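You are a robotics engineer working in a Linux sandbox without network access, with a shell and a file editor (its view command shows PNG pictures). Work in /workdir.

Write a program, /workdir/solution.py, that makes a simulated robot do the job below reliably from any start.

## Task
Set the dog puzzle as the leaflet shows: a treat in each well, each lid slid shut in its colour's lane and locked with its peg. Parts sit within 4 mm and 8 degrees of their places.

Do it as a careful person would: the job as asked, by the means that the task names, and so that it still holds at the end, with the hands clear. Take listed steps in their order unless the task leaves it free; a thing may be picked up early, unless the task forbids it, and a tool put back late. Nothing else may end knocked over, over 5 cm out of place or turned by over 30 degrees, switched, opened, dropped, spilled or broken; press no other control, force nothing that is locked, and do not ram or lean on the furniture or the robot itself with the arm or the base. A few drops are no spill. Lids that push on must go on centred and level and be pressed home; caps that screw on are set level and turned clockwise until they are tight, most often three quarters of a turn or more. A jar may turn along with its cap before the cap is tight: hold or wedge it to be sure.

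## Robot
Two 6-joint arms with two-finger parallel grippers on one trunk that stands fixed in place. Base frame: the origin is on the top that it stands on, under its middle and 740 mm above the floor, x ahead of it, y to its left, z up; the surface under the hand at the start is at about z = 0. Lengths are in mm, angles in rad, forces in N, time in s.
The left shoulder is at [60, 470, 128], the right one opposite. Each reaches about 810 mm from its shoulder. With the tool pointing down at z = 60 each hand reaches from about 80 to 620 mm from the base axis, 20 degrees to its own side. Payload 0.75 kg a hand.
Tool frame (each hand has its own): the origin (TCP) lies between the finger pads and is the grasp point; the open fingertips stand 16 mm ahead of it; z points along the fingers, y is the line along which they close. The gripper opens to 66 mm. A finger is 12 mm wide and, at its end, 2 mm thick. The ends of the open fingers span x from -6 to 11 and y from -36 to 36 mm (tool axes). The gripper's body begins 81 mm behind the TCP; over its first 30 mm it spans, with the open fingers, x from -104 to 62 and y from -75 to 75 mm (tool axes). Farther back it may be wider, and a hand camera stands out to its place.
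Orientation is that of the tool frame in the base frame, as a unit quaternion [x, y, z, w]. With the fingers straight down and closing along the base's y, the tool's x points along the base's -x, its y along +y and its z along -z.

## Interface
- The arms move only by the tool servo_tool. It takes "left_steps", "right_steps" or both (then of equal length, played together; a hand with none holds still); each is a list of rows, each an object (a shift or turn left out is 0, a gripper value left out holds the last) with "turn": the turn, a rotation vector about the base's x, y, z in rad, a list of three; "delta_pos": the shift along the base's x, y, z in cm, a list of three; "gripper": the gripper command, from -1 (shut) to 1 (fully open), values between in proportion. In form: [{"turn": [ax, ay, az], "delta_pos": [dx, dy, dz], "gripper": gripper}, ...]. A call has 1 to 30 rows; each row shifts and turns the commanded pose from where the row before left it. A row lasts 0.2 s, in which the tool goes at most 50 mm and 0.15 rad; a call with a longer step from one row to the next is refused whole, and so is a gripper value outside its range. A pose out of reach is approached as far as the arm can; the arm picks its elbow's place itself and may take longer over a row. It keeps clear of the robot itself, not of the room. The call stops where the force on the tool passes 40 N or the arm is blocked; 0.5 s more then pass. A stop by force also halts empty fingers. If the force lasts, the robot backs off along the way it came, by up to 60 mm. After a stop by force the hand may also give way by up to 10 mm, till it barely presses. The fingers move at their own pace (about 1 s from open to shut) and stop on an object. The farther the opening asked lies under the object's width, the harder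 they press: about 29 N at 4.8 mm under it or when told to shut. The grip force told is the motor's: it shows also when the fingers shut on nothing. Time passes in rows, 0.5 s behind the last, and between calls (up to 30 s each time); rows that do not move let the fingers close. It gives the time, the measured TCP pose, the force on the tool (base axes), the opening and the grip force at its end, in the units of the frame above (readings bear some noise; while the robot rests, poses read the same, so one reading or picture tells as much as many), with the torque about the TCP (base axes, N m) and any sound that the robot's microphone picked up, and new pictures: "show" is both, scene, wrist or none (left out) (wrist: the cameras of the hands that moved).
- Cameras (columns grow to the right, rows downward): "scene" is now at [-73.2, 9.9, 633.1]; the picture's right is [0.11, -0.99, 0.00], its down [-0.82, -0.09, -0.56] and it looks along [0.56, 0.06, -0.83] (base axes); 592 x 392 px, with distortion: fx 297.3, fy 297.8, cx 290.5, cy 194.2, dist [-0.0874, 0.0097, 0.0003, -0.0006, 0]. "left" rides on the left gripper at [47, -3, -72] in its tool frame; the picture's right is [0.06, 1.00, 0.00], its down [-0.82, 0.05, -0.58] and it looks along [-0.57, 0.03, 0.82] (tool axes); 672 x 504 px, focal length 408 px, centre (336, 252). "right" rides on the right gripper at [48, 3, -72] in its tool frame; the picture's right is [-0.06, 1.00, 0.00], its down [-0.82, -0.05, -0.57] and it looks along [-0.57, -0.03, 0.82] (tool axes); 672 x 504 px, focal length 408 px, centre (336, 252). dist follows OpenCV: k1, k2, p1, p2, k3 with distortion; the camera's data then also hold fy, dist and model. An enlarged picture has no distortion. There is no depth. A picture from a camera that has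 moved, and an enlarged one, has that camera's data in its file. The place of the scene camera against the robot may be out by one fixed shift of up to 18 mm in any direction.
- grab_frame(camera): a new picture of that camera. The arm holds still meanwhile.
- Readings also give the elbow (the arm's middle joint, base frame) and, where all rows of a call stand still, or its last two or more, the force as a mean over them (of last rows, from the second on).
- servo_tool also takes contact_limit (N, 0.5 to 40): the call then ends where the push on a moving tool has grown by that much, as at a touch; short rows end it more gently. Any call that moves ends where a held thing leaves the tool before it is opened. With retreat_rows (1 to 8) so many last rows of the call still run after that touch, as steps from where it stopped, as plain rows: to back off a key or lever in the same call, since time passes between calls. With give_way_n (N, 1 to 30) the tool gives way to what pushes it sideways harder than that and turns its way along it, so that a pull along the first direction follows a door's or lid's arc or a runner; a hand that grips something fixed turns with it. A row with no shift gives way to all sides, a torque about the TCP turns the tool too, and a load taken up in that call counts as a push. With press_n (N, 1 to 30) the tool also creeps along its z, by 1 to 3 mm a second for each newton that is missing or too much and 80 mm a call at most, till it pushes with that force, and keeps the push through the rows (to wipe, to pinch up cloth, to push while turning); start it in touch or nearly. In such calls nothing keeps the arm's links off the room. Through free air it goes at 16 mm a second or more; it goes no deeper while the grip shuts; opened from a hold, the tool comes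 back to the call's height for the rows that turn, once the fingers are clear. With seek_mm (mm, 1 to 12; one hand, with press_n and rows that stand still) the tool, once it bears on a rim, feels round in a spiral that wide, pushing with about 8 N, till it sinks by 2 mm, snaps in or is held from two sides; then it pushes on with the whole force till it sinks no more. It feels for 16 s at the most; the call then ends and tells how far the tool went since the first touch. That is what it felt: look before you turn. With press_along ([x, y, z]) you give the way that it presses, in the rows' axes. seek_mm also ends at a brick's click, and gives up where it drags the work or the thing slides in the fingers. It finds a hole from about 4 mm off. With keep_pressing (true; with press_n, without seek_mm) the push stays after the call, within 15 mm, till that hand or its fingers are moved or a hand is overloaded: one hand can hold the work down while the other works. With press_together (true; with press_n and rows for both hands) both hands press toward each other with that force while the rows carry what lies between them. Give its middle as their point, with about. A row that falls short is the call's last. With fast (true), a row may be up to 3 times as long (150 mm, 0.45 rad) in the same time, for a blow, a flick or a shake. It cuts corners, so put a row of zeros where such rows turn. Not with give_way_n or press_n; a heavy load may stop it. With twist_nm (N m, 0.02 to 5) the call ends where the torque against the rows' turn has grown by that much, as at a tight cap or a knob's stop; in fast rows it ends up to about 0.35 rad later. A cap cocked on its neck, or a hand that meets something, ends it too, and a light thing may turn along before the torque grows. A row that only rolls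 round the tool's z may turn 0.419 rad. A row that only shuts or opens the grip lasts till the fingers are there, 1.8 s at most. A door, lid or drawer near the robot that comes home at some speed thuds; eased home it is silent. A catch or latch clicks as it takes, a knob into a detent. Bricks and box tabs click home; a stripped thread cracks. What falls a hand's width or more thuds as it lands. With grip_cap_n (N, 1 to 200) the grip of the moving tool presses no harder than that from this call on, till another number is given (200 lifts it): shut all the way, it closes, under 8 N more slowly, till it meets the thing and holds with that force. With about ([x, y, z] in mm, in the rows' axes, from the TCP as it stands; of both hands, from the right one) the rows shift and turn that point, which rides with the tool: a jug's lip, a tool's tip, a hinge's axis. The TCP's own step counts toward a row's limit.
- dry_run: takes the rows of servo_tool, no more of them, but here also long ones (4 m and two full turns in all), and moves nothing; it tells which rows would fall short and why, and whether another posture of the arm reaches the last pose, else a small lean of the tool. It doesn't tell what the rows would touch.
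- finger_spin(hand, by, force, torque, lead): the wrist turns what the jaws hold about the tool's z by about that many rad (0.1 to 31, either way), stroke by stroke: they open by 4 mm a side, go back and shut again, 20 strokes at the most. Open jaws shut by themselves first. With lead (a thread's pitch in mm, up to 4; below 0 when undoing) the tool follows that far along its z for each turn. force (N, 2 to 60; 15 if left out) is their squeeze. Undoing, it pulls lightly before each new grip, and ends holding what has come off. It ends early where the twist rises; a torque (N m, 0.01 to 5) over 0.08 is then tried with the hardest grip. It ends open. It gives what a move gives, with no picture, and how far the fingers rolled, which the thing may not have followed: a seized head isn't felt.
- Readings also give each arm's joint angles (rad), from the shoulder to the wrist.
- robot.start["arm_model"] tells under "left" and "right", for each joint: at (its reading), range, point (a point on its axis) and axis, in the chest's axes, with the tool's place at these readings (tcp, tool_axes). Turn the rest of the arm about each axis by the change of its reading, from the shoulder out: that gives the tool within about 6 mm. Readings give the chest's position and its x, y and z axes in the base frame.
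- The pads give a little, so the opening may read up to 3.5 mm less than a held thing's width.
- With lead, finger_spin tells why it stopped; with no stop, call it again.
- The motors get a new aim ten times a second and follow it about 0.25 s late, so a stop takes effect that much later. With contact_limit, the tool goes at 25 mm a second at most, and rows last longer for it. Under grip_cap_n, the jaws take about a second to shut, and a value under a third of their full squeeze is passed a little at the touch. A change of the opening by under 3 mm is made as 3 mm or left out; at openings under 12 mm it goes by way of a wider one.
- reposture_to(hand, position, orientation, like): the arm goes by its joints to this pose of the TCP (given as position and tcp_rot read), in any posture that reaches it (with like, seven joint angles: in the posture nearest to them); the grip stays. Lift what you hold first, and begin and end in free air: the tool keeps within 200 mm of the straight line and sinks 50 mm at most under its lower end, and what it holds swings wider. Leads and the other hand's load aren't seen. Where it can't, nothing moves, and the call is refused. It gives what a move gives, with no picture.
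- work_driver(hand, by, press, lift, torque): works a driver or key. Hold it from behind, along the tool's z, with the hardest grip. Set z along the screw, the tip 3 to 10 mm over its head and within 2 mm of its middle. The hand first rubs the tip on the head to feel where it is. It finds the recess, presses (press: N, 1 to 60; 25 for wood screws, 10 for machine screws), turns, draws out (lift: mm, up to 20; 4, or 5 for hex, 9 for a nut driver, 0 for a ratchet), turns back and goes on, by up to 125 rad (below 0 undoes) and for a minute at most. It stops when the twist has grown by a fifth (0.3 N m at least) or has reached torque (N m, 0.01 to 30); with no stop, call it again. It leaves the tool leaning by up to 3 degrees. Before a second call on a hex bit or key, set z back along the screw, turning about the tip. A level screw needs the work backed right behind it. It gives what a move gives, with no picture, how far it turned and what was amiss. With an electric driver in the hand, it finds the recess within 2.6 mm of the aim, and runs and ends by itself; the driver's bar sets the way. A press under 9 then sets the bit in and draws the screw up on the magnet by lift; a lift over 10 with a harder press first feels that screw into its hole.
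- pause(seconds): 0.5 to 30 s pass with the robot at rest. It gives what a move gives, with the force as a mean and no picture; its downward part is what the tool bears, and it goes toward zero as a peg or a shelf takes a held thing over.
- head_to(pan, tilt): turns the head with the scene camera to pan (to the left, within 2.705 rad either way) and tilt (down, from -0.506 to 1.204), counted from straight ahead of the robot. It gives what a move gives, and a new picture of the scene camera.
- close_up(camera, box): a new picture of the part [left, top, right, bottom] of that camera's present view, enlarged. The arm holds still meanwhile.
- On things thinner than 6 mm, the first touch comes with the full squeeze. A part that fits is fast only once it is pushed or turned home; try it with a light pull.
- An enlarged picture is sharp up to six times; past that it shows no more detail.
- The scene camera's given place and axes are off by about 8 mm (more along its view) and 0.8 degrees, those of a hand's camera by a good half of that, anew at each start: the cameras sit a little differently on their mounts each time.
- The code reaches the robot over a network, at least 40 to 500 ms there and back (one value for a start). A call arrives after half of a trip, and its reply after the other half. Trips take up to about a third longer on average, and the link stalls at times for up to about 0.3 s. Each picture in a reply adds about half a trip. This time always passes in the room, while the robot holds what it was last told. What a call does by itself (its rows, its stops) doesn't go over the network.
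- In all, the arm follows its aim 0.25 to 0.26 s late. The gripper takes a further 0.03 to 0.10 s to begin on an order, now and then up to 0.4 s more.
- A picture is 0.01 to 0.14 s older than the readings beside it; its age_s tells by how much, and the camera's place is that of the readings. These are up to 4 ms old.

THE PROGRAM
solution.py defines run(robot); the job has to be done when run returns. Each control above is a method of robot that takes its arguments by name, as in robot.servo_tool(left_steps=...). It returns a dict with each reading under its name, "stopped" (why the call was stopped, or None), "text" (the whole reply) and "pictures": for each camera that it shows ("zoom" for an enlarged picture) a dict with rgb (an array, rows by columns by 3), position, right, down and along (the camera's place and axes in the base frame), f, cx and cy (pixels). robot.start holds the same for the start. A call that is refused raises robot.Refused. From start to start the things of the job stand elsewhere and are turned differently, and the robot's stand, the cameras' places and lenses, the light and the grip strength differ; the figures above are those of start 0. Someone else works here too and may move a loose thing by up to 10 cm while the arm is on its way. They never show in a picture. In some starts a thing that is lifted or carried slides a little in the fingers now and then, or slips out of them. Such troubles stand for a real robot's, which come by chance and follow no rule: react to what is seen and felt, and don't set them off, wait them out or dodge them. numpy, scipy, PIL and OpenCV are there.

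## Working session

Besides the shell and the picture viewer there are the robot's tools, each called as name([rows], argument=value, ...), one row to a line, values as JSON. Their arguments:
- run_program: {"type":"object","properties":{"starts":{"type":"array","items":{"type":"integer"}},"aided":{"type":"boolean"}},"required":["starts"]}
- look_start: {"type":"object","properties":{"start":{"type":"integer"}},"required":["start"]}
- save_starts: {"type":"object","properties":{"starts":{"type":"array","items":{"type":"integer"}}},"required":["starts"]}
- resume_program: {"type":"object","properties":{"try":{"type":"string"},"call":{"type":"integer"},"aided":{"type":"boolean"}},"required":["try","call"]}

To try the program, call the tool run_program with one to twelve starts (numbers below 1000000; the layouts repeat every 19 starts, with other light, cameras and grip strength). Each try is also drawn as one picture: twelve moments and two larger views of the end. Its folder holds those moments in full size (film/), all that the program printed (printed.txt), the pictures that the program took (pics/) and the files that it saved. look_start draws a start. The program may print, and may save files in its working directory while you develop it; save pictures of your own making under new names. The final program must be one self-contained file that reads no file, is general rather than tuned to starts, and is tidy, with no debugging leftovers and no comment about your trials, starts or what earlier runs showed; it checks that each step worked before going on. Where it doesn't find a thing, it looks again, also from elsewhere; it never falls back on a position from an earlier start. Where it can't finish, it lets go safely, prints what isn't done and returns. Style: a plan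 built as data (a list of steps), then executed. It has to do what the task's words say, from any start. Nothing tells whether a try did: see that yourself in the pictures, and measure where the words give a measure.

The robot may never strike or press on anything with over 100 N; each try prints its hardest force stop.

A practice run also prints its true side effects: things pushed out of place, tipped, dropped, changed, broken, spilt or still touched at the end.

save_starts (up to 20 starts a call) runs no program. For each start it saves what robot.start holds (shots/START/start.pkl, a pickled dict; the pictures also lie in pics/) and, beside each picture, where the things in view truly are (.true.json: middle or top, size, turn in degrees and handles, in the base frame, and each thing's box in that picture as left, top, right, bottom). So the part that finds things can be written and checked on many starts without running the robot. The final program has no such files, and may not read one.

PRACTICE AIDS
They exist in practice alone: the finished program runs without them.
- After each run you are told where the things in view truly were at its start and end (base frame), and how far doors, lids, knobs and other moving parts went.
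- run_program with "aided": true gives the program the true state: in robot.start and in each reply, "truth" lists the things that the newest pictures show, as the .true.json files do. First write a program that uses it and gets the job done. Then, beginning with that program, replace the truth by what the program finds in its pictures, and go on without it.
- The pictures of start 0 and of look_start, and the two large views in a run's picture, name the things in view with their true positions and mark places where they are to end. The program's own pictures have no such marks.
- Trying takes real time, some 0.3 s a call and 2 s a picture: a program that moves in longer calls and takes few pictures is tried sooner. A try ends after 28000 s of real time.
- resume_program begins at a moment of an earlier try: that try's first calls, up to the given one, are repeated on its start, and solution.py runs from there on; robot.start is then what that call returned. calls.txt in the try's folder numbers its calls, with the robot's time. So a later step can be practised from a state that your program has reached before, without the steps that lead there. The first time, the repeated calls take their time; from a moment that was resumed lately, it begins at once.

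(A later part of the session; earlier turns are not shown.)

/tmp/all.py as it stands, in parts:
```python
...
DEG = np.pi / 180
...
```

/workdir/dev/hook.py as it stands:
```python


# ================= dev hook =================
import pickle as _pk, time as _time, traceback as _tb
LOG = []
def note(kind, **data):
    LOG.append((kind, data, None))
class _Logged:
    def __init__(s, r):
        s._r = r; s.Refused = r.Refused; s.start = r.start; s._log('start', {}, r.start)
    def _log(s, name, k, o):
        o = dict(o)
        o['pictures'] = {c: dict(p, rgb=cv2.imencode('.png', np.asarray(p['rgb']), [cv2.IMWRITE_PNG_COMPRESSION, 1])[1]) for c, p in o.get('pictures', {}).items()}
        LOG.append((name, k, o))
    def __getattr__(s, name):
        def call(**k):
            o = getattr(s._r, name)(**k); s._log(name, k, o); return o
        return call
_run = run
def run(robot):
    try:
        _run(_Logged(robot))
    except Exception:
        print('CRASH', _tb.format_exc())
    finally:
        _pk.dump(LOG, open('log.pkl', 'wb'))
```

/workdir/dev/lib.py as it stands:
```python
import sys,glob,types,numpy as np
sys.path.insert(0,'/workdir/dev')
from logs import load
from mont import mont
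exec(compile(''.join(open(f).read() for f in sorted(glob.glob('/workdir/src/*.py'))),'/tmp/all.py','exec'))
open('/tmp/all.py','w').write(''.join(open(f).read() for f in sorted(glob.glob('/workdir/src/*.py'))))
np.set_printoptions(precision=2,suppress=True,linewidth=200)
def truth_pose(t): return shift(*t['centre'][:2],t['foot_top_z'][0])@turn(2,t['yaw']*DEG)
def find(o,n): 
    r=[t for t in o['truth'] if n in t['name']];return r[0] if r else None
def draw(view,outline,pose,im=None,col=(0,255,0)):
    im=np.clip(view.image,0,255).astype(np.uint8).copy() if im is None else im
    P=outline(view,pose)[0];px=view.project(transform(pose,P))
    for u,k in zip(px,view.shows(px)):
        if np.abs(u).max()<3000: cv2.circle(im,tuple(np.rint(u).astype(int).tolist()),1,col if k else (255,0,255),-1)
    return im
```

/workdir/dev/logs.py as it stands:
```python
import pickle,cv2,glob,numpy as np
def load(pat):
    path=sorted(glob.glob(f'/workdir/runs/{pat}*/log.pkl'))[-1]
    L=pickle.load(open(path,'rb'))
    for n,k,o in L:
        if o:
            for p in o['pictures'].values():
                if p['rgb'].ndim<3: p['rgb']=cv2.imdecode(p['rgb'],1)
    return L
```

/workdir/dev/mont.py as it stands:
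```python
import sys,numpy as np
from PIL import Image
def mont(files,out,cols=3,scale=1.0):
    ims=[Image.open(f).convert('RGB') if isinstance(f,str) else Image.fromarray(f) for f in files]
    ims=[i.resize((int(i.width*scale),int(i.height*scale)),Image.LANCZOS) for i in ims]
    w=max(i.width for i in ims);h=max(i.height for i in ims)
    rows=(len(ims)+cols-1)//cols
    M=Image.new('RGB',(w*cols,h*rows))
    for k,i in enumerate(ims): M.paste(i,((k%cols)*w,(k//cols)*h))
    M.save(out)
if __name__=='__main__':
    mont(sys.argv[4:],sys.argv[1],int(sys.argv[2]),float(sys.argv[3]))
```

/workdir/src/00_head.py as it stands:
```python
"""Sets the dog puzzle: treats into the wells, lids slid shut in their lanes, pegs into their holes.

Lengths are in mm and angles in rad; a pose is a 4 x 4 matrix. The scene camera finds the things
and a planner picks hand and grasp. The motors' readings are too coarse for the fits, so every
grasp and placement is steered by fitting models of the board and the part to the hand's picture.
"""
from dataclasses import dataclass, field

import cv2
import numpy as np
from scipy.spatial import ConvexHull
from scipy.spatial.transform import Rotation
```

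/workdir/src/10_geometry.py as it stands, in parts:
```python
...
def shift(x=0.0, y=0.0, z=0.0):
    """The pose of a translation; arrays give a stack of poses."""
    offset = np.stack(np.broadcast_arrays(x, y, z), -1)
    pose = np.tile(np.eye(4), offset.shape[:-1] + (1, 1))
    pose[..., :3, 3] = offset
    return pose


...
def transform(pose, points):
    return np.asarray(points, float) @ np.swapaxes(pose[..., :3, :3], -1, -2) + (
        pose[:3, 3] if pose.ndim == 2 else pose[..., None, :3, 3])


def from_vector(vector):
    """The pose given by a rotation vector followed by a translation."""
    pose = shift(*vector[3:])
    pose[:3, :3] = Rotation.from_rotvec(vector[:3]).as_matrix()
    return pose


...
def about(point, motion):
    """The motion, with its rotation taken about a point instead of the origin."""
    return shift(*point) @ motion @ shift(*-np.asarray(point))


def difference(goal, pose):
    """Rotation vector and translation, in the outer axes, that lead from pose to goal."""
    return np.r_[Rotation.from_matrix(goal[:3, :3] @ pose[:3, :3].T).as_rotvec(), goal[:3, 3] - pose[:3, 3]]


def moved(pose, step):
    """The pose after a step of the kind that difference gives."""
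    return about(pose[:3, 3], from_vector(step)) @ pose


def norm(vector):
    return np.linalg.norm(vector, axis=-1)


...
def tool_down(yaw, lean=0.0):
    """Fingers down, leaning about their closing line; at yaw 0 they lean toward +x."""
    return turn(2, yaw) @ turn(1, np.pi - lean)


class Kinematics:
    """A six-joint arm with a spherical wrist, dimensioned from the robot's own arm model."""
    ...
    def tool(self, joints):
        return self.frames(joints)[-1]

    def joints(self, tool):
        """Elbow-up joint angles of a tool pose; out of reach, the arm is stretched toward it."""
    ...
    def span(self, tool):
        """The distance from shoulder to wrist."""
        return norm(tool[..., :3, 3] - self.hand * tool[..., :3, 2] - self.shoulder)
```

View /workdir/start0/pics/000_scene.png

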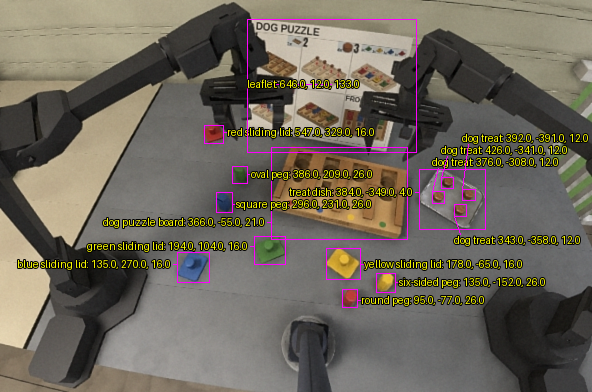

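```bash
cd /workdir/dev; cat > t.py <<'E'
from lib import *
import pickle
o=pickle.load(open('../runs/002_start0/out.pkl','rb'))
print(type(o), len(o))
try:
    for k,v in (o.items() if isinstance(o,dict) else enumerate(o)):
        print(k, type(v), list(v.keys())[:6] if isinstance(v,dict) else (len(v) if hasattr(v,'__len__') else ''))
except Exception as e: print(e)
L=load('006_start6')
ims=[o['pictures']['left']['rgb'] for n,k,o in L if 'left' in o['pictures']]
print(len(ims))
sc=[o['pictures']['scene']['rgb'] for n,k,o in L if 'scene' in o['pictures']]
mont([sc[1],ims[3],ims[7],ims[-1]],'m.png',2,1)
print(L[1][2]['text'][:1500])
print([k for k in L[1][2].keys()])
E
python t.py
```

```text
<class 'list'> 11
0 <class 'dict'> ['stopped', 'text', 't', 'left_position', 'left_tcp_rot', 'left_contact_force']
1 <class 'dict'> ['stopped', 'text', '2.44 times; it has an f, cx and cy of its own', 'truth', 'pictures']
2 <class 'dict'> ['stopped', 'text', '4.57 times; it has an f, cx and cy of its own', 'truth', 'pictures']
3 <class 'dict'> ['stopped', 'text', '4.44 times; it has an f, cx and cy of its own', 'truth', 'pictures']
4 <class 'dict'> ['stopped', 'text', '4.78 times; it has an f, cx and cy of its own', 'truth', 'pictures']
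5 <class 'dict'> ['stopped', 'text', '4.69 times; it has an f, cx and cy of its own', 'truth', 'pictures']
6 <class 'dict'> ['stopped', 'text', '3.50 times; it has an f, cx and cy of its own', 'truth', 'pictures']
7 <class 'dict'> ['stopped', 'text', '4.87 times; it has an f, cx and cy of its own', 'truth', 'pictures']
8 <class 'dict'> ['stopped', 'text', '4.29 times; it has an f, cx and cy of its own', 'truth', 'pictures']
9 <class 'dict'> ['stopped', 'text', '4.71 times; it has an f, cx and cy of its own', 'truth', 'pictures']
10 <class 'dict'> ['stopped', 'text', '4.82 times; it has an f, cx and cy of its own', 'truth', 'pictures']
19
t: 3.4
left_position: [333.2, 448.6, 264.8]
left_tcp_rot: [-0.002, 1.0, -0.005, -0.003]
left_contact_force: [6.6, -1.2, 3.0]
left_moment: [0.04, -0.1, 0.09]
left_gripper_width: 66.0
left_gripper_force: 0.0
left_joint angles: [0.07, -0.272, 0.0, 1.738, 0.01, 1.682, 0.073]
left_elbow: [36.9, 471.9, 433.1]
right_position: [330.4, -121.8, 259.0]
right_tcp_rot: [-0.004, 1.0, -0.008, -0.007]
right_contact_force: [-1.0, -1.2, -1.0]
right_moment: [-0.09, 0.04, -0.02]
right_gripper_width: 66.0
right_gripper_force: 0.2
right_joint angles: [0.909, 0.325, 0.0, 1.028, 0.002, 1.81, 0.902]
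right_elbow: [153.0, -350.0, 393.1]
left joints allow a turn about the tool's z of: [2.967, -2.967]
chest position: [-0.0, -0.1, 128.0]
chest axes: [[1.0, 0.0, 0.0], [0.0, 1.0, 0.0], [0.0, 0.0, 1.0]]
head pan, tilt: [0.199, 1.114]
['stopped', 'text', 't', 'left_position', 'left_tcp_rot', 'left_contact_force', 'left_moment', 'left_gripper_width', 'left_gripper_force', 'left_joint angles', 'left_elbow', 'right_position', 'right_tcp_rot', 'right_contact_force', 'right_moment', 'right_gripper_width', 'right_gripper_force', 'right_joint angles', 'right_elbow', "left joints allow a turn about the tool's z of", 'chest position', 'chest axes', 'head pan, tilt', 'truth', 'pictures']
```

View /workdir/dev/m.png

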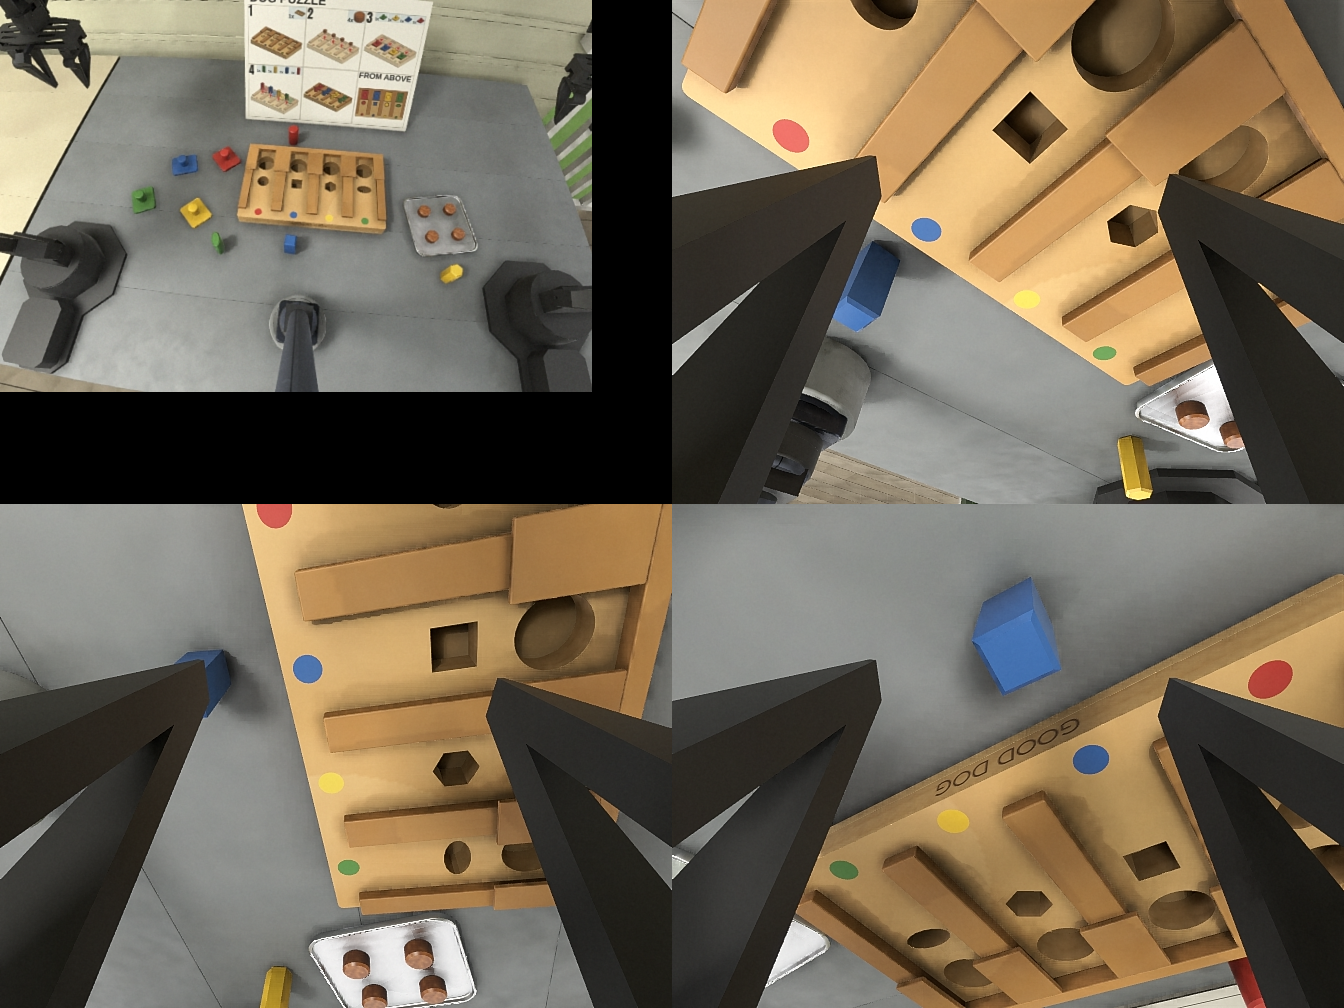

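```bash
cd /workdir
cat > dev/exp_fric.py <<'E'
def run(robot):
    for side,sg in (('left',1),('right',-1)):
        k=Kinematics(robot.start['arm_model'][side],robot.start['chest position'])
        def read(o):
            T=shift(*o[side+'_position']);T[:3,:3]=Rotation.from_quat(o[side+'_tcp_rot']).as_matrix();return T
        S={'aim':read(robot.start)}
        def send(qs,tag):
            rows=[]
            for p in k.tool(np.array(qs)):
                d=difference(p,S['aim']);S['aim']=p
                rows.append(dict(turn=list(d[:3]),delta_pos=list(d[3:]/10)))
            for i in range(0,len(rows),30):
                o=robot.servo_tool(**{side+'_steps':rows[i:i+30]})
                if o['stopped']: print(o['stopped'])
            note('q',side=side,tag=tag,cmd=np.array(qs[-1]),q=k.joints(read(o)),raw=o[side+'_joint angles'],t=o['t'])
        for T in (shift(300,sg*420,130)@tool_down(0),shift(340,sg*20,130)@tool_down(-sg*1.0),shift(390,sg*-40,130)@tool_down(-sg*1.0,.35)):
            a,b=k.joints(S['aim']),k.joints(T);n=int(np.abs(a-b).max()/.045)+2
            send(list(a+np.linspace(0,1,n)[1:,None]*(b-a)),'go')
            u=np.array([1,1,-1,1,1,1.])
            for x in (-.02,.02,-.02,.02,.022,.024,.025,.015,.005,0,-.005,-.01,-.012,-.014,-.015,.018):
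                send([b+u*x],'s%g'%x)
            send([b+u*.018],'hold')
        a,b=k.joints(S['aim']),k.joints(shift(330,450*sg,260)@tool_down(0));n=int(np.abs(a-b).max()/.045)+2
        send(list(a+np.linspace(0,1,n)[1:,None]*(b-a)),'go')
        if side=='left': continue
E
python - <<'E'
s=open('/workdir/dev/exp_fric.py').read()
s=s.replace("def run(robot):\n","def run(robot):\n    robot.servo_tool(right_steps=[dict(delta_pos=[0,-2.5,0.2])]*8)\n",1).replace("S={'aim':read(robot.start)}","S={'aim':(shift(0,-200,16) if side=='right' else np.eye(4))@read(robot.start)}").replace("        if side=='left': continue\n","")
open('/workdir/dev/exp_fric.py','w').write(s)
E
cat src/00_head.py src/10_geometry.py dev/exp_fric.py dev/hook.py > solution.py
```

```text
(no output)
```

run_program(starts=[3,6])

```text
start 3: the program ran to its end; ended at 138 s after 111 calls; force stops 0; side effects: none; picture: runs/007_start3/film.png
truly, at the start (base frame, mm): dog puzzle board middle [348.0, 52.0, 21.0], turned -87.0 degrees; dog treat middle [326.0, -209.0, 12.0], turned -74.0 degrees; red sliding lid middle [508.0, 308.0, 16.0], turned 82.0 degrees; round peg middle [188.0, -115.0, 26.0], turned 54.0 degrees; dog treat middle [342.0, -266.0, 12.0], turned -74.0 degrees; blue sliding lid middle [291.0, 490.0, 16.0], turned 17.0 degrees; square peg middle [192.0, 170.0, 26.0], turned -125.0 degrees; dog treat middle [383.0, -192.0, 12.0], turned -74.0 degrees; yellow sliding lid middle [171.0, 85.0, 16.0], turned -154.0 degrees; six-sided peg middle [484.0, -149.0, 26.0], turned 50.0 degrees; dog treat middle [400.0, -250.0, 12.0], turned -74.0 degrees; green sliding lid middle [173.0, 270.0, 16.0], turned -108.0 degrees; oval peg middle [177.0, -1.0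, 26.0], turned 75.0 degrees; treat dish middle [363.0, -229.0, 4.0], turned -74.0 degrees; leaflet middle [650.0, -13.0, 133.0], turned -94.0 degrees
truly, at the end (base frame, mm): dog puzzle board middle [348.0, 52.0, 21.0], turned -87.0 degrees; dog treat middle [326.0, -209.0, 12.0], turned -74.0 degrees; red sliding lid middle [508.0, 308.0, 16.0], turned 82.0 degrees; round peg middle [188.0, -115.0, 26.0], turned 54.0 degrees; dog treat middle [342.0, -266.0, 12.0], turned -74.0 degrees; blue sliding lid middle [291.0, 490.0, 16.0], turned 17.0 degrees; square peg middle [192.0, 170.0, 26.0], turned -125.0 degrees; dog treat middle [383.0, -192.0, 12.0], turned -74.0 degrees; yellow sliding lid middle [171.0, 85.0, 16.0], turned -154.0 degrees; six-sided peg middle [484.0, -149.0, 26.0], turned 50.0 degrees; dog treat middle [400.0, -250.0, 12.0], turned -74.0 degrees; green sliding lid middle [173.0, 270.0, 16.0], turned -108.0 degrees; oval peg middle [177.0, -1.0, 26.0], turned 75.0 degrees; treat dish middle [363.0, -229.0, 4.0], turned -74.0 degrees

start 6: the program ran to its end; ended at 146 s after 111 calls; force stops 0; side effects: none; picture: runs/007_start6/film.png
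truly, at the start (base frame, mm): dog puzzle board middle [294.0, -10.0, 21.0], turned -90.0 degrees; dog treat middle [201.0, -269.0, 12.0], turned -80.0 degrees; red sliding lid middle [364.0, 205.0, 16.0], turned -47.0 degrees; round peg middle [433.0, 47.0, 26.0], turned -77.0 degrees; dog treat middle [212.0, -328.0, 12.0], turned -80.0 degrees; blue sliding lid middle [337.0, 303.0, 16.0], turned -162.0 degrees; square peg middle [152.0, 28.0, 26.0], turned -94.0 degrees; dog treat middle [260.0, -259.0, 12.0], turned -80.0 degrees; yellow sliding lid middle [213.0, 244.0, 16.0], turned -45.0 degrees; six-sided peg middle [119.0, -294.0, 26.0], turned -102.0 degrees; dog treat middle [271.0, -318.0, 12.0], turned -80.0 degrees; green sliding lid middle [233.0, 374.0, 16.0], turned -65.0 degrees; oval peg middle [139.0, 174.0, 26.0], turned 15.0 degrees; treat dish middle [236.0, -294.0, 4.0], turned -80.0 degrees; leaflet middle [594.0, -30.0, 133.0], turned -90.0 degrees
truly, at the end (base frame, mm): dog puzzle board middle [294.0, -10.0, 21.0], turned -90.0 degrees; dog treat middle [201.0, -269.0, 12.0], turned -80.0 degrees; red sliding lid middle [364.0, 205.0, 16.0], turned -47.0 degrees; round peg middle [433.0, 47.0, 26.0], turned -77.0 degrees; dog treat middle [212.0, -328.0, 12.0], turned -80.0 degrees; blue sliding lid middle [337.0, 303.0, 16.0], turned -162.0 degrees; square peg middle [152.0, 28.0, 26.0], turned -94.0 degrees; dog treat middle [260.0, -259.0, 12.0], turned -80.0 degrees; yellow sliding lid middle [213.0, 244.0, 16.0], turned -45.0 degrees; six-sided peg middle [119.0, -294.0, 26.0], turned -102.0 degrees; dog treat middle [271.0, -318.0, 12.0], turned -80.0 degrees; green sliding lid middle [233.0, 374.0, 16.0], turned -65.0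 degrees; oval peg middle [139.0, 174.0, 26.0], turned 15.0 degrees; treat dish middle [236.0, -294.0, 4.0], turned -80.0 degrees
```

```bash
cd /workdir/dev; cat > t.py <<'E'
from lib import *
np.set_printoptions(precision=1,suppress=True,linewidth=200)
for name in('007_start3','007_start6'):
    L=load(name);R=[k for n,k,o in L if n=='q']
    for i,r in enumerate(R):
        if name=='007_start3' and r['side']=='left' and 18<=i<36: print(r['tag'].ljust(8),(r['cmd']-r['q'])*1e3,(r['q']-R[i-1]['q'])*1e3,round(r['t']-R[i-1]['t'],1))
    for i,r in enumerate(R):
        if r['tag']=='go' and i+5<len(R) and R[i+1]['tag']!='go':
            e=[(x['cmd']-x['q'])*1e3 for x in R[i:i+5]];u=np.array([1,1,-1,1,1,1])
            print(name,r['side'],'go',e[0],'band',(e[4]-e[3])/2*u,'sag',(e[4]+e[3])/2,'rep',e[4]-e[2])
E
python t.py
```

```text
go       [ -8.5   7.6 -20.8  16.8  -0.3   3.2] [ -825.5   966.7 -1290.4   -17.6   318.8   159.1] 6.5
s-0.02   [ -9.4 -15.9   4.   15.7  -5.9  -9.7] [-19.1   3.5  -4.9 -19.  -14.3  -7.1] 1.0
s0.02    [ -6.1  10.1 -24.7  21.7   6.    4. ] [ 36.7  14.  -11.3  34.   28.   26.3] 0.9
s-0.02   [ -6.8 -22.3  -1.7  13.5  -2.  -10.9] [-39.3  -7.7  17.  -31.8 -31.9 -25.1] 1.0
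s0.02    [ -7.8   8.4 -21.4  18.9   5.2  -0.5] [ 41.    9.3 -20.3  34.6  32.8  29.6] 1.1
s0.022   [ -5.9   7.1 -17.9  21.    0.6  -3. ] [ 0.1  3.3 -5.5 -0.   6.6  4.5] 1.0
s0.024   [ -4.2   3.7 -12.7  15.9  -2.9  -1.4] [ 0.3  5.4 -7.2  7.1  5.5  0.4] 0.9
s0.025   [ -3.3   4.  -12.2  16.9  -2.8  -0.5] [ 0.1  0.7 -1.6  0.   0.9  0.1] 1.0
s0.015   [-9.1 -6.9 -1.5  9.5 -4.6 -6.2] [-4.2  0.9 -0.7 -2.6 -8.2 -4.2] 0.9
s0.005   [ -9.7 -16.9   8.6  13.   -9.7  -8.5] [ -9.4  -0.   -0.1 -13.5  -4.9  -7.7] 1.0
s0       [-11.5 -20.4   6.3  14.3  -7.7 -10.5] [-3.1 -1.5  7.3 -6.3 -7.  -3.1] 1.0
s-0.005  [-10.3 -22.9   1.1  14.7  -2.   -9.3] [ -6.3  -2.5  10.1  -5.4 -10.7  -6.1] 0.9
s-0.01   [-11.3 -21.5   0.1  14.   -2.6 -10.5] [-4.  -6.4  6.  -4.3 -4.4 -3.9] 1.0
s-0.012  [-10.7 -23.9   4.5  12.   -6.6  -9.9] [-2.5  0.4 -2.4 -0.   1.9 -2.6] 0.9
s-0.014  [-11.4 -23.8   3.   13.5  -5.2 -10.7] [-1.3 -2.1  3.5 -3.5 -3.4 -1.2] 1.0
s-0.015  [-11.9 -24.2   4.2  14.3  -6.  -11.1] [-0.5 -0.6 -0.2 -1.7 -0.2 -0.5] 0.9
s0.018   [ -7.7   5.8 -15.4  23.2   0.8  -0.3] [ 28.8   3.  -13.4  24.   26.2  22.2] 1.0
hold     [ -8.3   3.  -10.8  20.6  -4.6  -0.9] [ 0.6  2.8 -4.6  2.6  5.4  0.6] 0.9
007_start3 left go [ -7.6   5.1  11.8  12.9 -16.5  -7.8] band [ 1.7  6.3  9.5  5.3  5.  -1.4] sag [-13.1  15.7  -2.   15.8 -13.5 -14.4] rep [-4.1  1.8 -2.2  3.7  3.1 -5.3]
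007_start3 left go [ -8.5   7.6 -20.8  16.8  -0.3   3.2] band [-0.5 15.3  9.9  2.7  3.6  5.2] sag [ -7.3  -6.9 -11.6  16.2   1.6  -5.7] rep [-1.7 -1.6  3.2 -2.8 -0.8 -4.4]
007_start3 left go [ -7.7   2.1 -13.4  19.4  -9.   -7.5] band [-1.  18.4 14.1  0.8  5.6  6.6] sag [ -8.2 -10.2 -11.   22.6  -3.5 -12.5] rep [-0.5  3.1 -4.4  0.6  3.9  2.1]
007_start3 right go [  0.2  10.    8.  -10.4 -15.9   1.5] band [ 5.5  7.2 10.1  3.4  4.7  6.7] sag [ 11.7  12.8   5.9 -15.4 -18.8  18.5] rep [ 3.7  0.2  0.5 -1.9 -0.5  8.3]
007_start3 right go [ 10.1   1.2  -6.3 -19.4  -9.2   1.8] band [-1.1 16.  12.2  4.4  5.6  6. ] sag [  7.4 -10.6  -3.5 -17.6  -4.5   6.2] rep [-1.7 -0.5 -0.9 -3.7 -1.   0.1]
007_start3 right go [  0.6   4.8 -16.2 -19.4  -6.3   9.5] band [ 1.  18.4 14.5  5.8  6.   8.4] sag [  6.9  -6.3 -14.1 -21.4  -2.   13.8] rep [ 1.7 -2.3  7.   0.1 -7.7  3.2]
007_start6 left go [-12.2  11.9  10.4  14.9 -21.7 -18.9] band [4.1 6.4 8.9 3.6 7.1 7.5] sag [-13.9  14.8   2.6  16.8 -16.2 -23.5] rep [ 0.7 -4.7  3.   1.4  5.9  0.3]
007_start6 left go [ -9.6  18.  -31.9  15.5   6.5  -1.4] band [ 0.  19.1 14.2  3.1  5.6  8.3] sag [-4.9 -8.2 -1.2 15.9 -8.8 -5.7] rep [ 2.1 -0.1  2.4 -0.7 -5.1  8.3]
007_start6 left go [ -8.4   6.1 -14.7  18.5   0.8 -13.6] band [-0.8 18.6 12.1  2.4  4.6  7.1] sag [ -7.4   0.3 -28.2  23.    5.  -20.7] rep [  1.4   8.3 -13.9  -4.5   8.4   3.9]
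007_start6 right go [  6.9   7.2  13.5 -11.6 -24.6  14.6] band [ 2.2  8.3 10.7  5.1  2.   3.8] sag [ 13.5  20.7   2.  -13.4 -23.1  18.6] rep [-3.9  0.9  5.2  1.6 -8.4 -2.6]
007_start6 right go [ 12.    6.5 -13.3 -16.7  -6.8   1.9] band [ 2.3 17.9 17.1  2.6  7.3  4.5] sag [  8.2  -5.  -12.4 -18.4  -0.8   7.6] rep [  0.8   3.3 -13.4   0.   10.1   1.1]
007_start6 right go [  1.7   9.9 -21.5 -23.   -7.1  13.1] band [-1.  14.4  7.7  2.5 -0.2  4.6] sag [  7.1  -6.9 -11.7 -23.1  -6.   14.7] rep [ -1.7  -8.7  20.7  -4.3 -19.2   4.8]
```

```bash
cd /workdir/dev; cat > t.py <<'E'
from lib import *
np.set_printoptions(precision=1,suppress=True,linewidth=200)
for name,side,lo in(('007_start3','left',18),('007_start6','right',55+36)):
    L=load(name);R=[(k,L[i-1][2]) for i,(n,k,o) in enumerate(L) if n=='q']
    kin=Kinematics(L[0][2]['arm_model'][side],[0,0,128])
    for i in range(lo,lo+18):
        r,o=R[i];p=R[i-1]
        print(r['tag'].ljust(8),((np.array(r['raw'])-p[0]['raw'])*1e3)[[0,1,3,4,5,6]],(r['q']-p[0]['q'])*1e3,o[side+'_position'],o[side+'_tcp_rot'],o[side+'_elbow'])
E
python t.py
```

```text
go       [  825.   968. -1293.    17.   318.  -158.] [ -825.5   966.7 -1290.4   -17.6   318.8   159.1] [338.7, 24.2, 127.8] [0.474, 0.88, -0.004, -0.01] [181.9, 277.1, 330.9]
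s-0.02   [ 20.   2.  -2.  18. -16.   7.] [-19.1   3.5  -4.9 -19.  -14.3  -7.1] [328.9, 13.7, 127.5] [0.479, 0.877, -0.016, -0.008] [179.1, 274.0, 330.9]
s0.02    [-37.  16. -14. -33.  30. -27.] [ 36.7  14.  -11.3  34.   28.   26.3] [349.3, 30.4, 123.4] [0.475, 0.88, 0.006, -0.013] [188.0, 275.9, 326.9]
s-0.02   [ 40.  -9.  19.  31. -34.  24.] [-39.3  -7.7  17.  -31.8 -31.9 -25.1] [327.9, 13.6, 122.4] [0.481, 0.877, -0.013, -0.011] [178.9, 272.9, 329.0]
s0.02    [-42.  10. -22. -33.  35. -28.] [ 41.    9.3 -20.3  34.6  32.8  29.6] [350.8, 30.8, 123.5] [0.476, 0.879, 0.007, -0.012] [188.2, 276.0, 327.0]
s0.022   [ 0.  4. -6.  0.  7. -5.] [ 0.1  3.3 -5.5 -0.   6.6  4.5] [350.7, 31.0, 123.4] [0.478, 0.878, 0.008, -0.014] [188.9, 276.1, 326.2]
s0.024   [ 0.  5. -8. -9.  7.  0.] [ 0.3  5.4 -7.2  7.1  5.5  0.4] [352.2, 31.6, 122.7] [0.478, 0.878, 0.012, -0.014] [188.9, 275.0, 324.0]
s0.025   [0. 0. 0. 0. 0. 0.] [ 0.1  0.7 -1.6  0.   0.9  0.1] [352.3, 31.5, 122.8] [0.478, 0.878, 0.012, -0.014] [188.9, 275.0, 324.0]
s0.015   [ 4.  0.  0.  4. -9.  3.] [-4.2  0.9 -0.7 -2.6 -8.2 -4.2] [351.0, 28.5, 122.5] [0.478, 0.878, 0.009, -0.011] [189.0, 274.0, 325.1]
s0.005   [10.  0.  1. 12. -6.  9.] [ -9.4  -0.   -0.1 -13.5  -4.9  -7.7] [345.1, 23.5, 122.5] [0.479, 0.878, 0.002, -0.012] [187.0, 273.0, 325.3]
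s0       [ 4.  0.  6.  7. -6.  3.] [-3.1 -1.5  7.3 -6.3 -7.  -3.1] [342.6, 22.0, 121.1] [0.479, 0.878, -0.001, -0.013] [186.0, 272.9, 325.1]
s-0.005  [  5.  -3.  10.   5. -12.   6.] [ -6.3  -2.5  10.1  -5.4 -10.7  -6.1] [338.9, 19.6, 119.4] [0.479, 0.878, -0.004, -0.013] [184.2, 272.0, 325.1]
s-0.01   [ 3. -7.  5.  5. -3.  3.] [-4.  -6.4  6.  -4.3 -4.4 -3.9] [336.2, 18.3, 121.0] [0.479, 0.878, -0.007, -0.012] [183.0, 272.9, 327.1]
s-0.012  [4. 0. 2. 0. 0. 2.] [-2.5  0.4 -2.4 -0.   1.9 -2.6] [335.1, 17.5, 121.5] [0.479, 0.878, -0.007, -0.012] [183.0, 272.9, 327.1]
s-0.014  [ 2. -2.  0.  4. -2.  2.] [-1.3 -2.1  3.5 -3.5 -3.4 -1.2] [333.9, 16.8, 121.6] [0.479, 0.878, -0.009, -0.012] [182.1, 272.9, 327.0]
s-0.015  [ 0. -2.  4.  2. -4.  0.] [-0.5 -0.6 -0.2 -1.7 -0.2 -0.5] [333.4, 16.4, 122.0] [0.479, 0.878, -0.01, -0.012] [182.1, 273.0, 328.1]
s0.018   [-30.   5. -18. -25.  30. -21.] [ 28.8   3.  -13.4  24.   26.2  22.2] [349.0, 29.2, 124.4] [0.476, 0.879, 0.004, -0.013] [188.1, 276.1, 327.0]
hold     [ 0.  4. -5. -2.  5.  0.] [ 0.6  2.8 -4.6  2.6  5.4  0.6] [349.6, 29.8, 124.3] [0.476, 0.879, 0.006, -0.014] [188.0, 275.0, 325.9]
go       [ -32.   35.  -38.   -7. -353.  -40.] [ -29.8   34.8  -37.8  -10.2 -352.2  -42.3] [384.3, 37.2, 127.7] [-0.476, 0.864, 0.088, 0.14] [188.8, -270.9, 320.9]
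s-0.02   [-24.   0.   5. -17. -21. -16.] [-26.1  -0.1   4.3 -14.7 -20.  -16.4] [401.4, 29.4, 127.5] [-0.472, 0.864, 0.082, 0.152] [193.9, -274.9, 321.0]
s0.02    [40. 16. -9. 29. 25. 33.] [40.1 13.8 -5.5 28.1 19.8 35. ] [375.2, 43.2, 120.0] [-0.473, 0.866, 0.093, 0.13] [187.8, -267.1, 316.9]
s-0.02   [-40.  -4.   7. -31. -25. -35.] [-40.3  -2.4   3.9 -30.6 -21.1 -35.5] [402.2, 29.5, 121.3] [-0.473, 0.865, 0.079, 0.149] [195.9, -273.0, 317.9]
s0.02    [ 42.  11. -23.  35.  39.  33.] [ 42.   11.1 -24.6  34.9  40.3  30.8] [373.8, 44.5, 121.1] [-0.476, 0.865, 0.093, 0.126] [187.9, -266.0, 315.9]
s0.022   [ 0.  0.  0.  0. -6.  5.] [ 0.8 -0.5  2.  -2.6 -7.8  8.4] [374.4, 45.4, 121.1] [-0.473, 0.867, 0.094, 0.129] [187.9, -266.0, 315.9]
s0.024   [ 0.  5. -3.  0.  7.  0.] [-0.5  6.8 -7.8  1.5 11.5 -0.5] [374.0, 44.8, 119.1] [-0.473, 0.867, 0.092, 0.124] [188.9, -264.8, 314.9]
s0.025   [ 0.  0. -2.  0.  0.  2.] [-0.3  0.   1.5  1.5 -2.4  2.1] [374.0, 45.0, 118.7] [-0.472, 0.868, 0.093, 0.124] [188.8, -264.9, 314.0]
s0.015   [  0.   0.   4.  -4. -12.   0.] [  0.6   0.7   1.7  -5.  -11.4   0.2] [375.5, 46.2, 118.3] [-0.472, 0.867, 0.093, 0.129] [188.8, -264.9, 314.0]
s0.005   [-13.   0.   3.  -8.  -5. -12.] [-12.7  -1.5   6.1  -6.8  -7.1 -13.4] [383.2, 41.6, 117.4] [-0.473, 0.867, 0.089, 0.133] [191.1, -266.0, 314.1]
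s0       [-3.  0.  9. -4. -9. -5.] [-3.3  0.   7.3 -5.2 -6.5 -3.5] [385.6, 39.8, 115.1] [-0.473, 0.866, 0.086, 0.134] [192.0, -266.9, 315.0]
s-0.005  [-5. -3.  5. -9. -7. -5.] [-4.4 -3.9  7.5 -8.7 -9.3 -4.6] [389.4, 37.7, 115.3] [-0.474, 0.866, 0.083, 0.139] [192.7, -268.2, 314.9]
s-0.01   [-7.  0.  2.  0.  2. -7.] [-7.6  0.6 -2.3  0.7  2.7 -7.7] [393.1, 35.2, 115.6] [-0.474, 0.866, 0.082, 0.139] [194.0, -269.1, 316.1]
s-0.012  [  0. -11.  12.  -5. -10.   0.] [ -0.  -10.7  15.5  -5.6 -11.2   0. ] [393.5, 33.9, 117.1] [-0.474, 0.865, 0.081, 0.143] [192.9, -270.0, 318.1]
s-0.014  [-2.  0.  0.  0.  3. -2.] [-2.  -0.9  1.5 -1.2  0.4 -1.8] [394.5, 32.8, 117.1] [-0.474, 0.865, 0.08, 0.143] [193.9, -271.0, 317.9]
s-0.015  [-4.  0.  0.  0.  0. -2.] [-2.4  0.1 -1.5  0.8  1.4 -2.6] [395.6, 32.1, 117.5] [-0.474, 0.865, 0.08, 0.143] [193.9, -271.0, 317.9]
s0.018   [ 30.   0. -16.  23.  21.  26.] [ 29.4   2.3 -17.4  22.8  22.8  26.3] [376.6, 43.3, 121.1] [-0.474, 0.866, 0.092, 0.132] [187.9, -266.9, 318.0]
hold     [2. 0. 0. 2. 0. 0.] [ 1.2  0.4 -0.7 -0.4  0.3  1.3] [376.1, 43.7, 121.1] [-0.474, 0.866, 0.092, 0.132] [187.9, -266.9, 318.0]
```

```bash
cd /workdir; cat > dev/exp_fric.py <<'E'
def run(robot):
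    robot.servo_tool(right_steps=[dict(delta_pos=[0,-2.5,0.2])]*8)
    rng=np.random.default_rng(0)
    for side,sg in (('left',1),('right',-1)):
        k=Kinematics(robot.start['arm_model'][side],robot.start['chest position'])
        def read(o):
            T=shift(*o[side+'_position']);T[:3,:3]=Rotation.from_quat(o[side+'_tcp_rot']).as_matrix();return T
        S={'aim':(shift(0,-200,16) if side=='right' else np.eye(4))@read(robot.start)}
        tip=np.array([2.5,0,45.])
        def send(ps,tag,goal):
            rows=[]
            for p in ps:
                d=difference(p,S['aim']);S['aim']=p
                rows.append(dict(turn=list(d[:3]),delta_pos=list(d[3:]/10)))
            for i in range(0,len(rows),30):
                o=robot.servo_tool(**{side+'_steps':rows[i:i+30]})
                if o['stopped']: print(o['stopped'])
            S['at']=read(o)
            note('q',side=side,tag=tag,mode=S.get('mode'),err=transform(S['at'],tip)-transform(goal,tip),rot=difference(S['at'],goal)[:3],cmd=k.joints(S['aim']),q=k.joints(S['at']),t=o['t'])
        def line(p,speed):
            d=difference(p,S['aim']);n=int(max(norm(d[3:])/speed,norm(d[:3])/.02))+1;a=S['aim']
            return [moved(a,d*(i+1)/n) for i in range(n)]
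        def correct(goal,mode,dz=None):
            at=S['at'];d=difference(goal,at);e=transform(goal,tip)-transform(at,tip)
            if mode=='A':
                d[5]=0 if dz is None else dz
                if dz is None: d[:3]*=.5;d[3:5]=(e-np.cross(d[:3],at[:3,:3]@tip))[:2]
                return moved(S['aim'],d)
            if dz is not None:
                e=e-np.cross(d[:3],at[:3,:3]@tip)
                return moved(S['aim'],np.r_[d[:3]*0,0,0,dz])
            arm=transform(at,tip)-transform(at,[0,0,-k.hand]);w=np.array([e[1],-e[0],0])/-arm[2]
            return about(transform(S['aim'],[0,0,-k.hand]),from_vector(np.r_[w,0,0,0]))@S['aim']
        for i in range(10):
            S['mode']=mode='AB'[i%2]
            if i%2==0:
                while True:
                    T=shift(rng.uniform(200,400),rng.uniform(-80,80)+sg*60,130)@tool_down(rng.uniform(-2,2)-sg*.9,rng.uniform(-.2,.3));q=k.joints(T)
                    if k.span(shift(z=60)@T)<590 and abs(q[5])<2.6 and q[4]>.6: break
            for G in (shift(-30,sg*120,70)@T,shift(z=50)@T):
                a,b=k.joints(S['aim']),k.joints(G);n=int(np.abs(a-b).max()/.05)+3
                send(list(k.tool(a+(.5-.5*np.cos(np.linspace(0,np.pi,n)[1:,None]))*(b-a))),'go',G)
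            G=shift(z=15)@T;send(line(moved(S['aim'],difference(G,S['at'])),8),'down',G)
            G=shift(z=4)@T;send(line(moved(S['aim'],difference(G,S['at'])),4),'down',G)
            for j in range(7):
                if norm((transform(G,tip)-transform(S['at'],tip))[:2])<.5: break
                send(line(correct(G,mode),2),'fix',G)
            for h in(0,-4,-12):
                G=shift(z=h)@T;send(line(shift(z=G[2,3]-S['at'][2,3])@S['aim'],2),'in%d'%h,G)
            send([S['aim']],'hold',G)
        a,b=k.joints(S['aim']),k.joints(shift(330,450*sg,260)@tool_down(0));n=int(np.abs(a-b).max()/.045)+2
        send(list(k.tool(a+np.linspace(0,1,n)[1:,None]*(b-a))),'park',T)
E
cat src/00_head.py src/10_geometry.py dev/exp_fric.py dev/hook.py > solution.py
```

```text
(no output)
```

run_program(starts=[6], aided=true)

```text
start 6: the program ran to its end; ended at 438 s after 237 calls; force stops 0; side effects: none; picture: runs/008_start6/film.png
truly, at the start (base frame, mm): dog puzzle board middle [294.0, -10.0, 21.0], turned -90.0 degrees; dog treat middle [201.0, -269.0, 12.0], turned -80.0 degrees; red sliding lid middle [364.0, 205.0, 16.0], turned -47.0 degrees; round peg middle [433.0, 47.0, 26.0], turned -77.0 degrees; dog treat middle [212.0, -328.0, 12.0], turned -80.0 degrees; blue sliding lid middle [337.0, 303.0, 16.0], turned -162.0 degrees; square peg middle [152.0, 28.0, 26.0], turned -94.0 degrees; dog treat middle [260.0, -259.0, 12.0], turned -80.0 degrees; yellow sliding lid middle [213.0, 244.0, 16.0], turned -45.0 degrees; six-sided peg middle [119.0, -294.0, 26.0], turned -102.0 degrees; dog treat middle [271.0, -318.0, 12.0], turned -80.0 degrees; green sliding lid middle [233.0, 374.0, 16.0], turned -65.0 degrees; oval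 peg middle [139.0, 174.0, 26.0], turned 15.0 degrees; treat dish middle [236.0, -294.0, 4.0], turned -80.0 degrees; leaflet middle [594.0, -30.0, 133.0], turned -90.0 degrees
truly, at the end (base frame, mm): dog puzzle board middle [294.0, -10.0, 21.0], turned -90.0 degrees; dog treat middle [201.0, -269.0, 12.0], turned -80.0 degrees; red sliding lid middle [364.0, 205.0, 16.0], turned -47.0 degrees; round peg middle [433.0, 47.0, 26.0], turned -77.0 degrees; dog treat middle [212.0, -328.0, 12.0], turned -80.0 degrees; blue sliding lid middle [337.0, 303.0, 16.0], turned -162.0 degrees; square peg middle [152.0, 28.0, 26.0], turned -94.0 degrees; dog treat middle [260.0, -259.0, 12.0], turned -80.0 degrees; yellow sliding lid middle [213.0, 244.0, 16.0], turned -45.0 degrees; six-sided peg middle [119.0, -294.0, 26.0], turned -102.0 degrees; dog treat middle [271.0, -318.0, 12.0], turned -80.0 degrees; green sliding lid middle [233.0, 374.0, 16.0], turned -65.0 degrees; oval peg middle [139.0, 174.0, 26.0], turned 15.0 degrees; treat dish middle [236.0, -294.0, 4.0], turned -80.0 degrees
```

```bash
cd /workdir/dev; cat > t.py <<'E'
from lib import *
np.set_printoptions(precision=1,suppress=True,linewidth=200)
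L=load('008_start6');R=[k for n,k,o in L if n=='q']
s=''
for r in R:
    if r['tag']=='go':
        if 'hold' in s: print(s)
        s=r['side'][0]+r['mode']
    f=lambda e:'(%.1f %.1f %.0f)'%tuple(e)
    if r['tag']=='fix': s+=' %.1f'%norm(r['err'][:2])
    else: s+=' '+r['tag']+f(r['err'])
    if r['tag']=='hold': s+=' rot %.1f'%(norm(r['rot'])/DEG)
print(s)
E
python t.py
```

```text
lA go(-0.1 3.8 -1) down(-1.5 -0.3 -10) down(-0.7 -1.1 1) 1.3 1.0 2.3 1.3 1.2 1.3 0.6 in0(1.8 -1.4 5) in-4(1.5 -1.2 -0) in-12(1.4 -1.2 1) hold(1.4 -1.2 1) rot 1.0
lB go(-1.3 3.7 -1) down(1.3 -1.0 -10) down(0.2 0.4 1) in0(-0.1 0.5 1) in-4(-0.5 1.0 1) in-12(-0.7 0.8 2) hold(-0.8 0.8 2) rot 0.6
lA go(-1.4 4.7 -1) down(2.0 -3.7 7) down(-1.7 -1.1 -0) 1.5 1.0 0.6 0.8 0.9 0.9 0.7 in0(0.0 0.5 -0) in-4(1.0 -0.1 2) in-12(2.3 -2.2 2) hold(2.1 -2.1 1) rot 0.6
lB go(-1.7 3.2 0) down(1.5 -2.0 6) down(-0.2 -1.2 -1) 0.4 in0(-0.4 -0.1 1) in-4(0.1 -0.8 -0) in-12(-0.0 -0.4 0) hold(-0.3 -0.2 -1) rot 0.6
lA go(0.3 3.8 1) down(3.0 -2.5 3) down(-1.5 -0.5 0) 1.9 2.9 0.9 0.4 in0(1.0 -0.7 1) in-4(3.0 -2.9 3) in-12(3.4 -3.0 0) hold(3.4 -2.9 0) rot 0.5
lB go(1.4 3.1 1) down(0.5 -2.8 4) down(-1.4 -0.5 -1) 1.5 1.0 0.4 in0(0.4 -0.3 1) in-4(1.0 -1.1 -1) in-12(1.2 -0.5 1) hold(1.2 -0.4 1) rot 0.7
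lA go(-0.4 4.0 -2) down(0.1 -1.4 -9) down(-0.6 -0.0 -0) 0.7 0.7 0.7 0.8 0.6 0.3 in0(1.9 -1.9 5) in-4(2.2 -2.1 2) in-12(1.4 -1.0 -1) hold(1.3 -0.8 -2) rot 0.9
lB go(-0.5 3.7 -2) down(0.5 -1.4 -4) down(0.7 0.9 -6) 0.4 in0(-1.0 0.7 -1) in-4(-0.2 -0.9 3) in-12(-0.3 -0.8 1) hold(-0.5 -0.7 1) rot 0.2
lA go(2.3 4.4 -1) down(0.9 -3.5 4) down(-0.9 -0.4 -0) 1.1 1.1 0.3 in0(-0.0 0.5 1) in-4(0.2 -0.1 1) in-12(0.1 0.1 -0) hold(0.1 0.2 -1) rot 0.2
lB go(-0.9 2.9 -1) down(0.1 -2.6 6) down(-0.4 -1.4 -0) 0.8 1.3 0.6 0.6 0.6 1.4 1.0 in0(0.4 0.2 -1) in-4(1.0 -1.1 2) in-12(0.6 -0.4 1) hold(0.6 -0.3 1) rot 0.4 park(121.4 448.8 132)
rA go(-1.3 -6.7 0) down(1.0 2.7 -5) down(-0.3 -0.1 -2) in0(-0.7 -0.4 -0) in-4(-0.4 0.2 1) in-12(-0.3 0.2 2) hold(-0.5 0.0 2) rot 0.4
rB go(-1.9 -7.3 -0) down(2.2 3.3 -0) down(-1.2 0.3 -6) 1.3 0.4 in0(-1.1 -2.0 -2) in-4(-0.6 -1.4 2) in-12(0.9 0.5 4) hold(0.7 0.4 4) rot 0.6
rA go(-1.0 -4.3 -0) down(0.3 1.9 -7) down(-0.7 0.4 -2) 0.8 0.8 0.9 1.2 1.2 1.7 0.3 in0(2.4 3.4 6) in-4(3.0 3.5 2) in-12(2.7 2.6 -1) hold(2.7 2.5 -2) rot 1.3
rB go(-0.3 -5.4 -2) down(0.3 1.7 -9) down(-0.4 0.7 -0) 1.0 1.7 0.9 0.6 1.1 0.5 0.9 in0(-0.2 1.2 3) in-4(-0.8 0.5 -1) in-12(-1.0 0.3 1) hold(-1.0 0.3 1) rot 0.6
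rA go(0.1 -4.4 -0) down(0.6 3.5 6) down(-0.6 0.0 -2) 0.8 1.1 1.0 2.4 0.5 in0(-0.5 0.3 -0) in-4(0.7 2.5 4) in-12(1.3 4.3 2) hold(1.3 4.2 2) rot 0.2
rB go(0.8 -4.1 0) down(-0.6 3.1 5) down(-2.4 0.2 -2) 0.5 0.5 in0(-0.3 -0.2 -0) in-4(0.2 0.6 2) in-12(0.1 0.1 -1) hold(0.1 -0.1 -1) rot 0.5
rA go(0.1 -4.7 -2) down(0.8 1.4 -10) down(-0.1 -0.1 0) in0(-0.4 -0.9 1) in-4(-1.1 -0.7 1) in-12(-1.4 -1.3 -0) hold(-1.5 -1.4 -0) rot 0.2
rB go(-0.4 -5.6 -3) down(-0.0 1.5 -9) down(0.5 0.4 1) 1.2 0.1 in0(0.1 0.8 1) in-4(-0.4 0.0 -1) in-12(-0.1 0.5 2) hold(-0.2 0.5 1) rot 0.4
rA go(-1.4 -4.9 -2) down(2.3 2.6 6) down(-0.9 0.6 -0) 1.1 1.7 2.2 0.4 in0(-0.3 -1.3 -0) in-4(0.9 -0.1 4) in-12(1.2 0.3 0) hold(1.1 0.1 -0) rot 0.2
rB go(-1.2 -5.8 -2) down(0.6 3.6 5) down(0.1 0.2 1) in0(0.1 0.7 -0) in-4(-0.6 -0.4 -2) in-12(-0.3 -0.1 1) hold(-0.4 -0.4 1) rot 0.6 park(15.7 -358.0 132)
```

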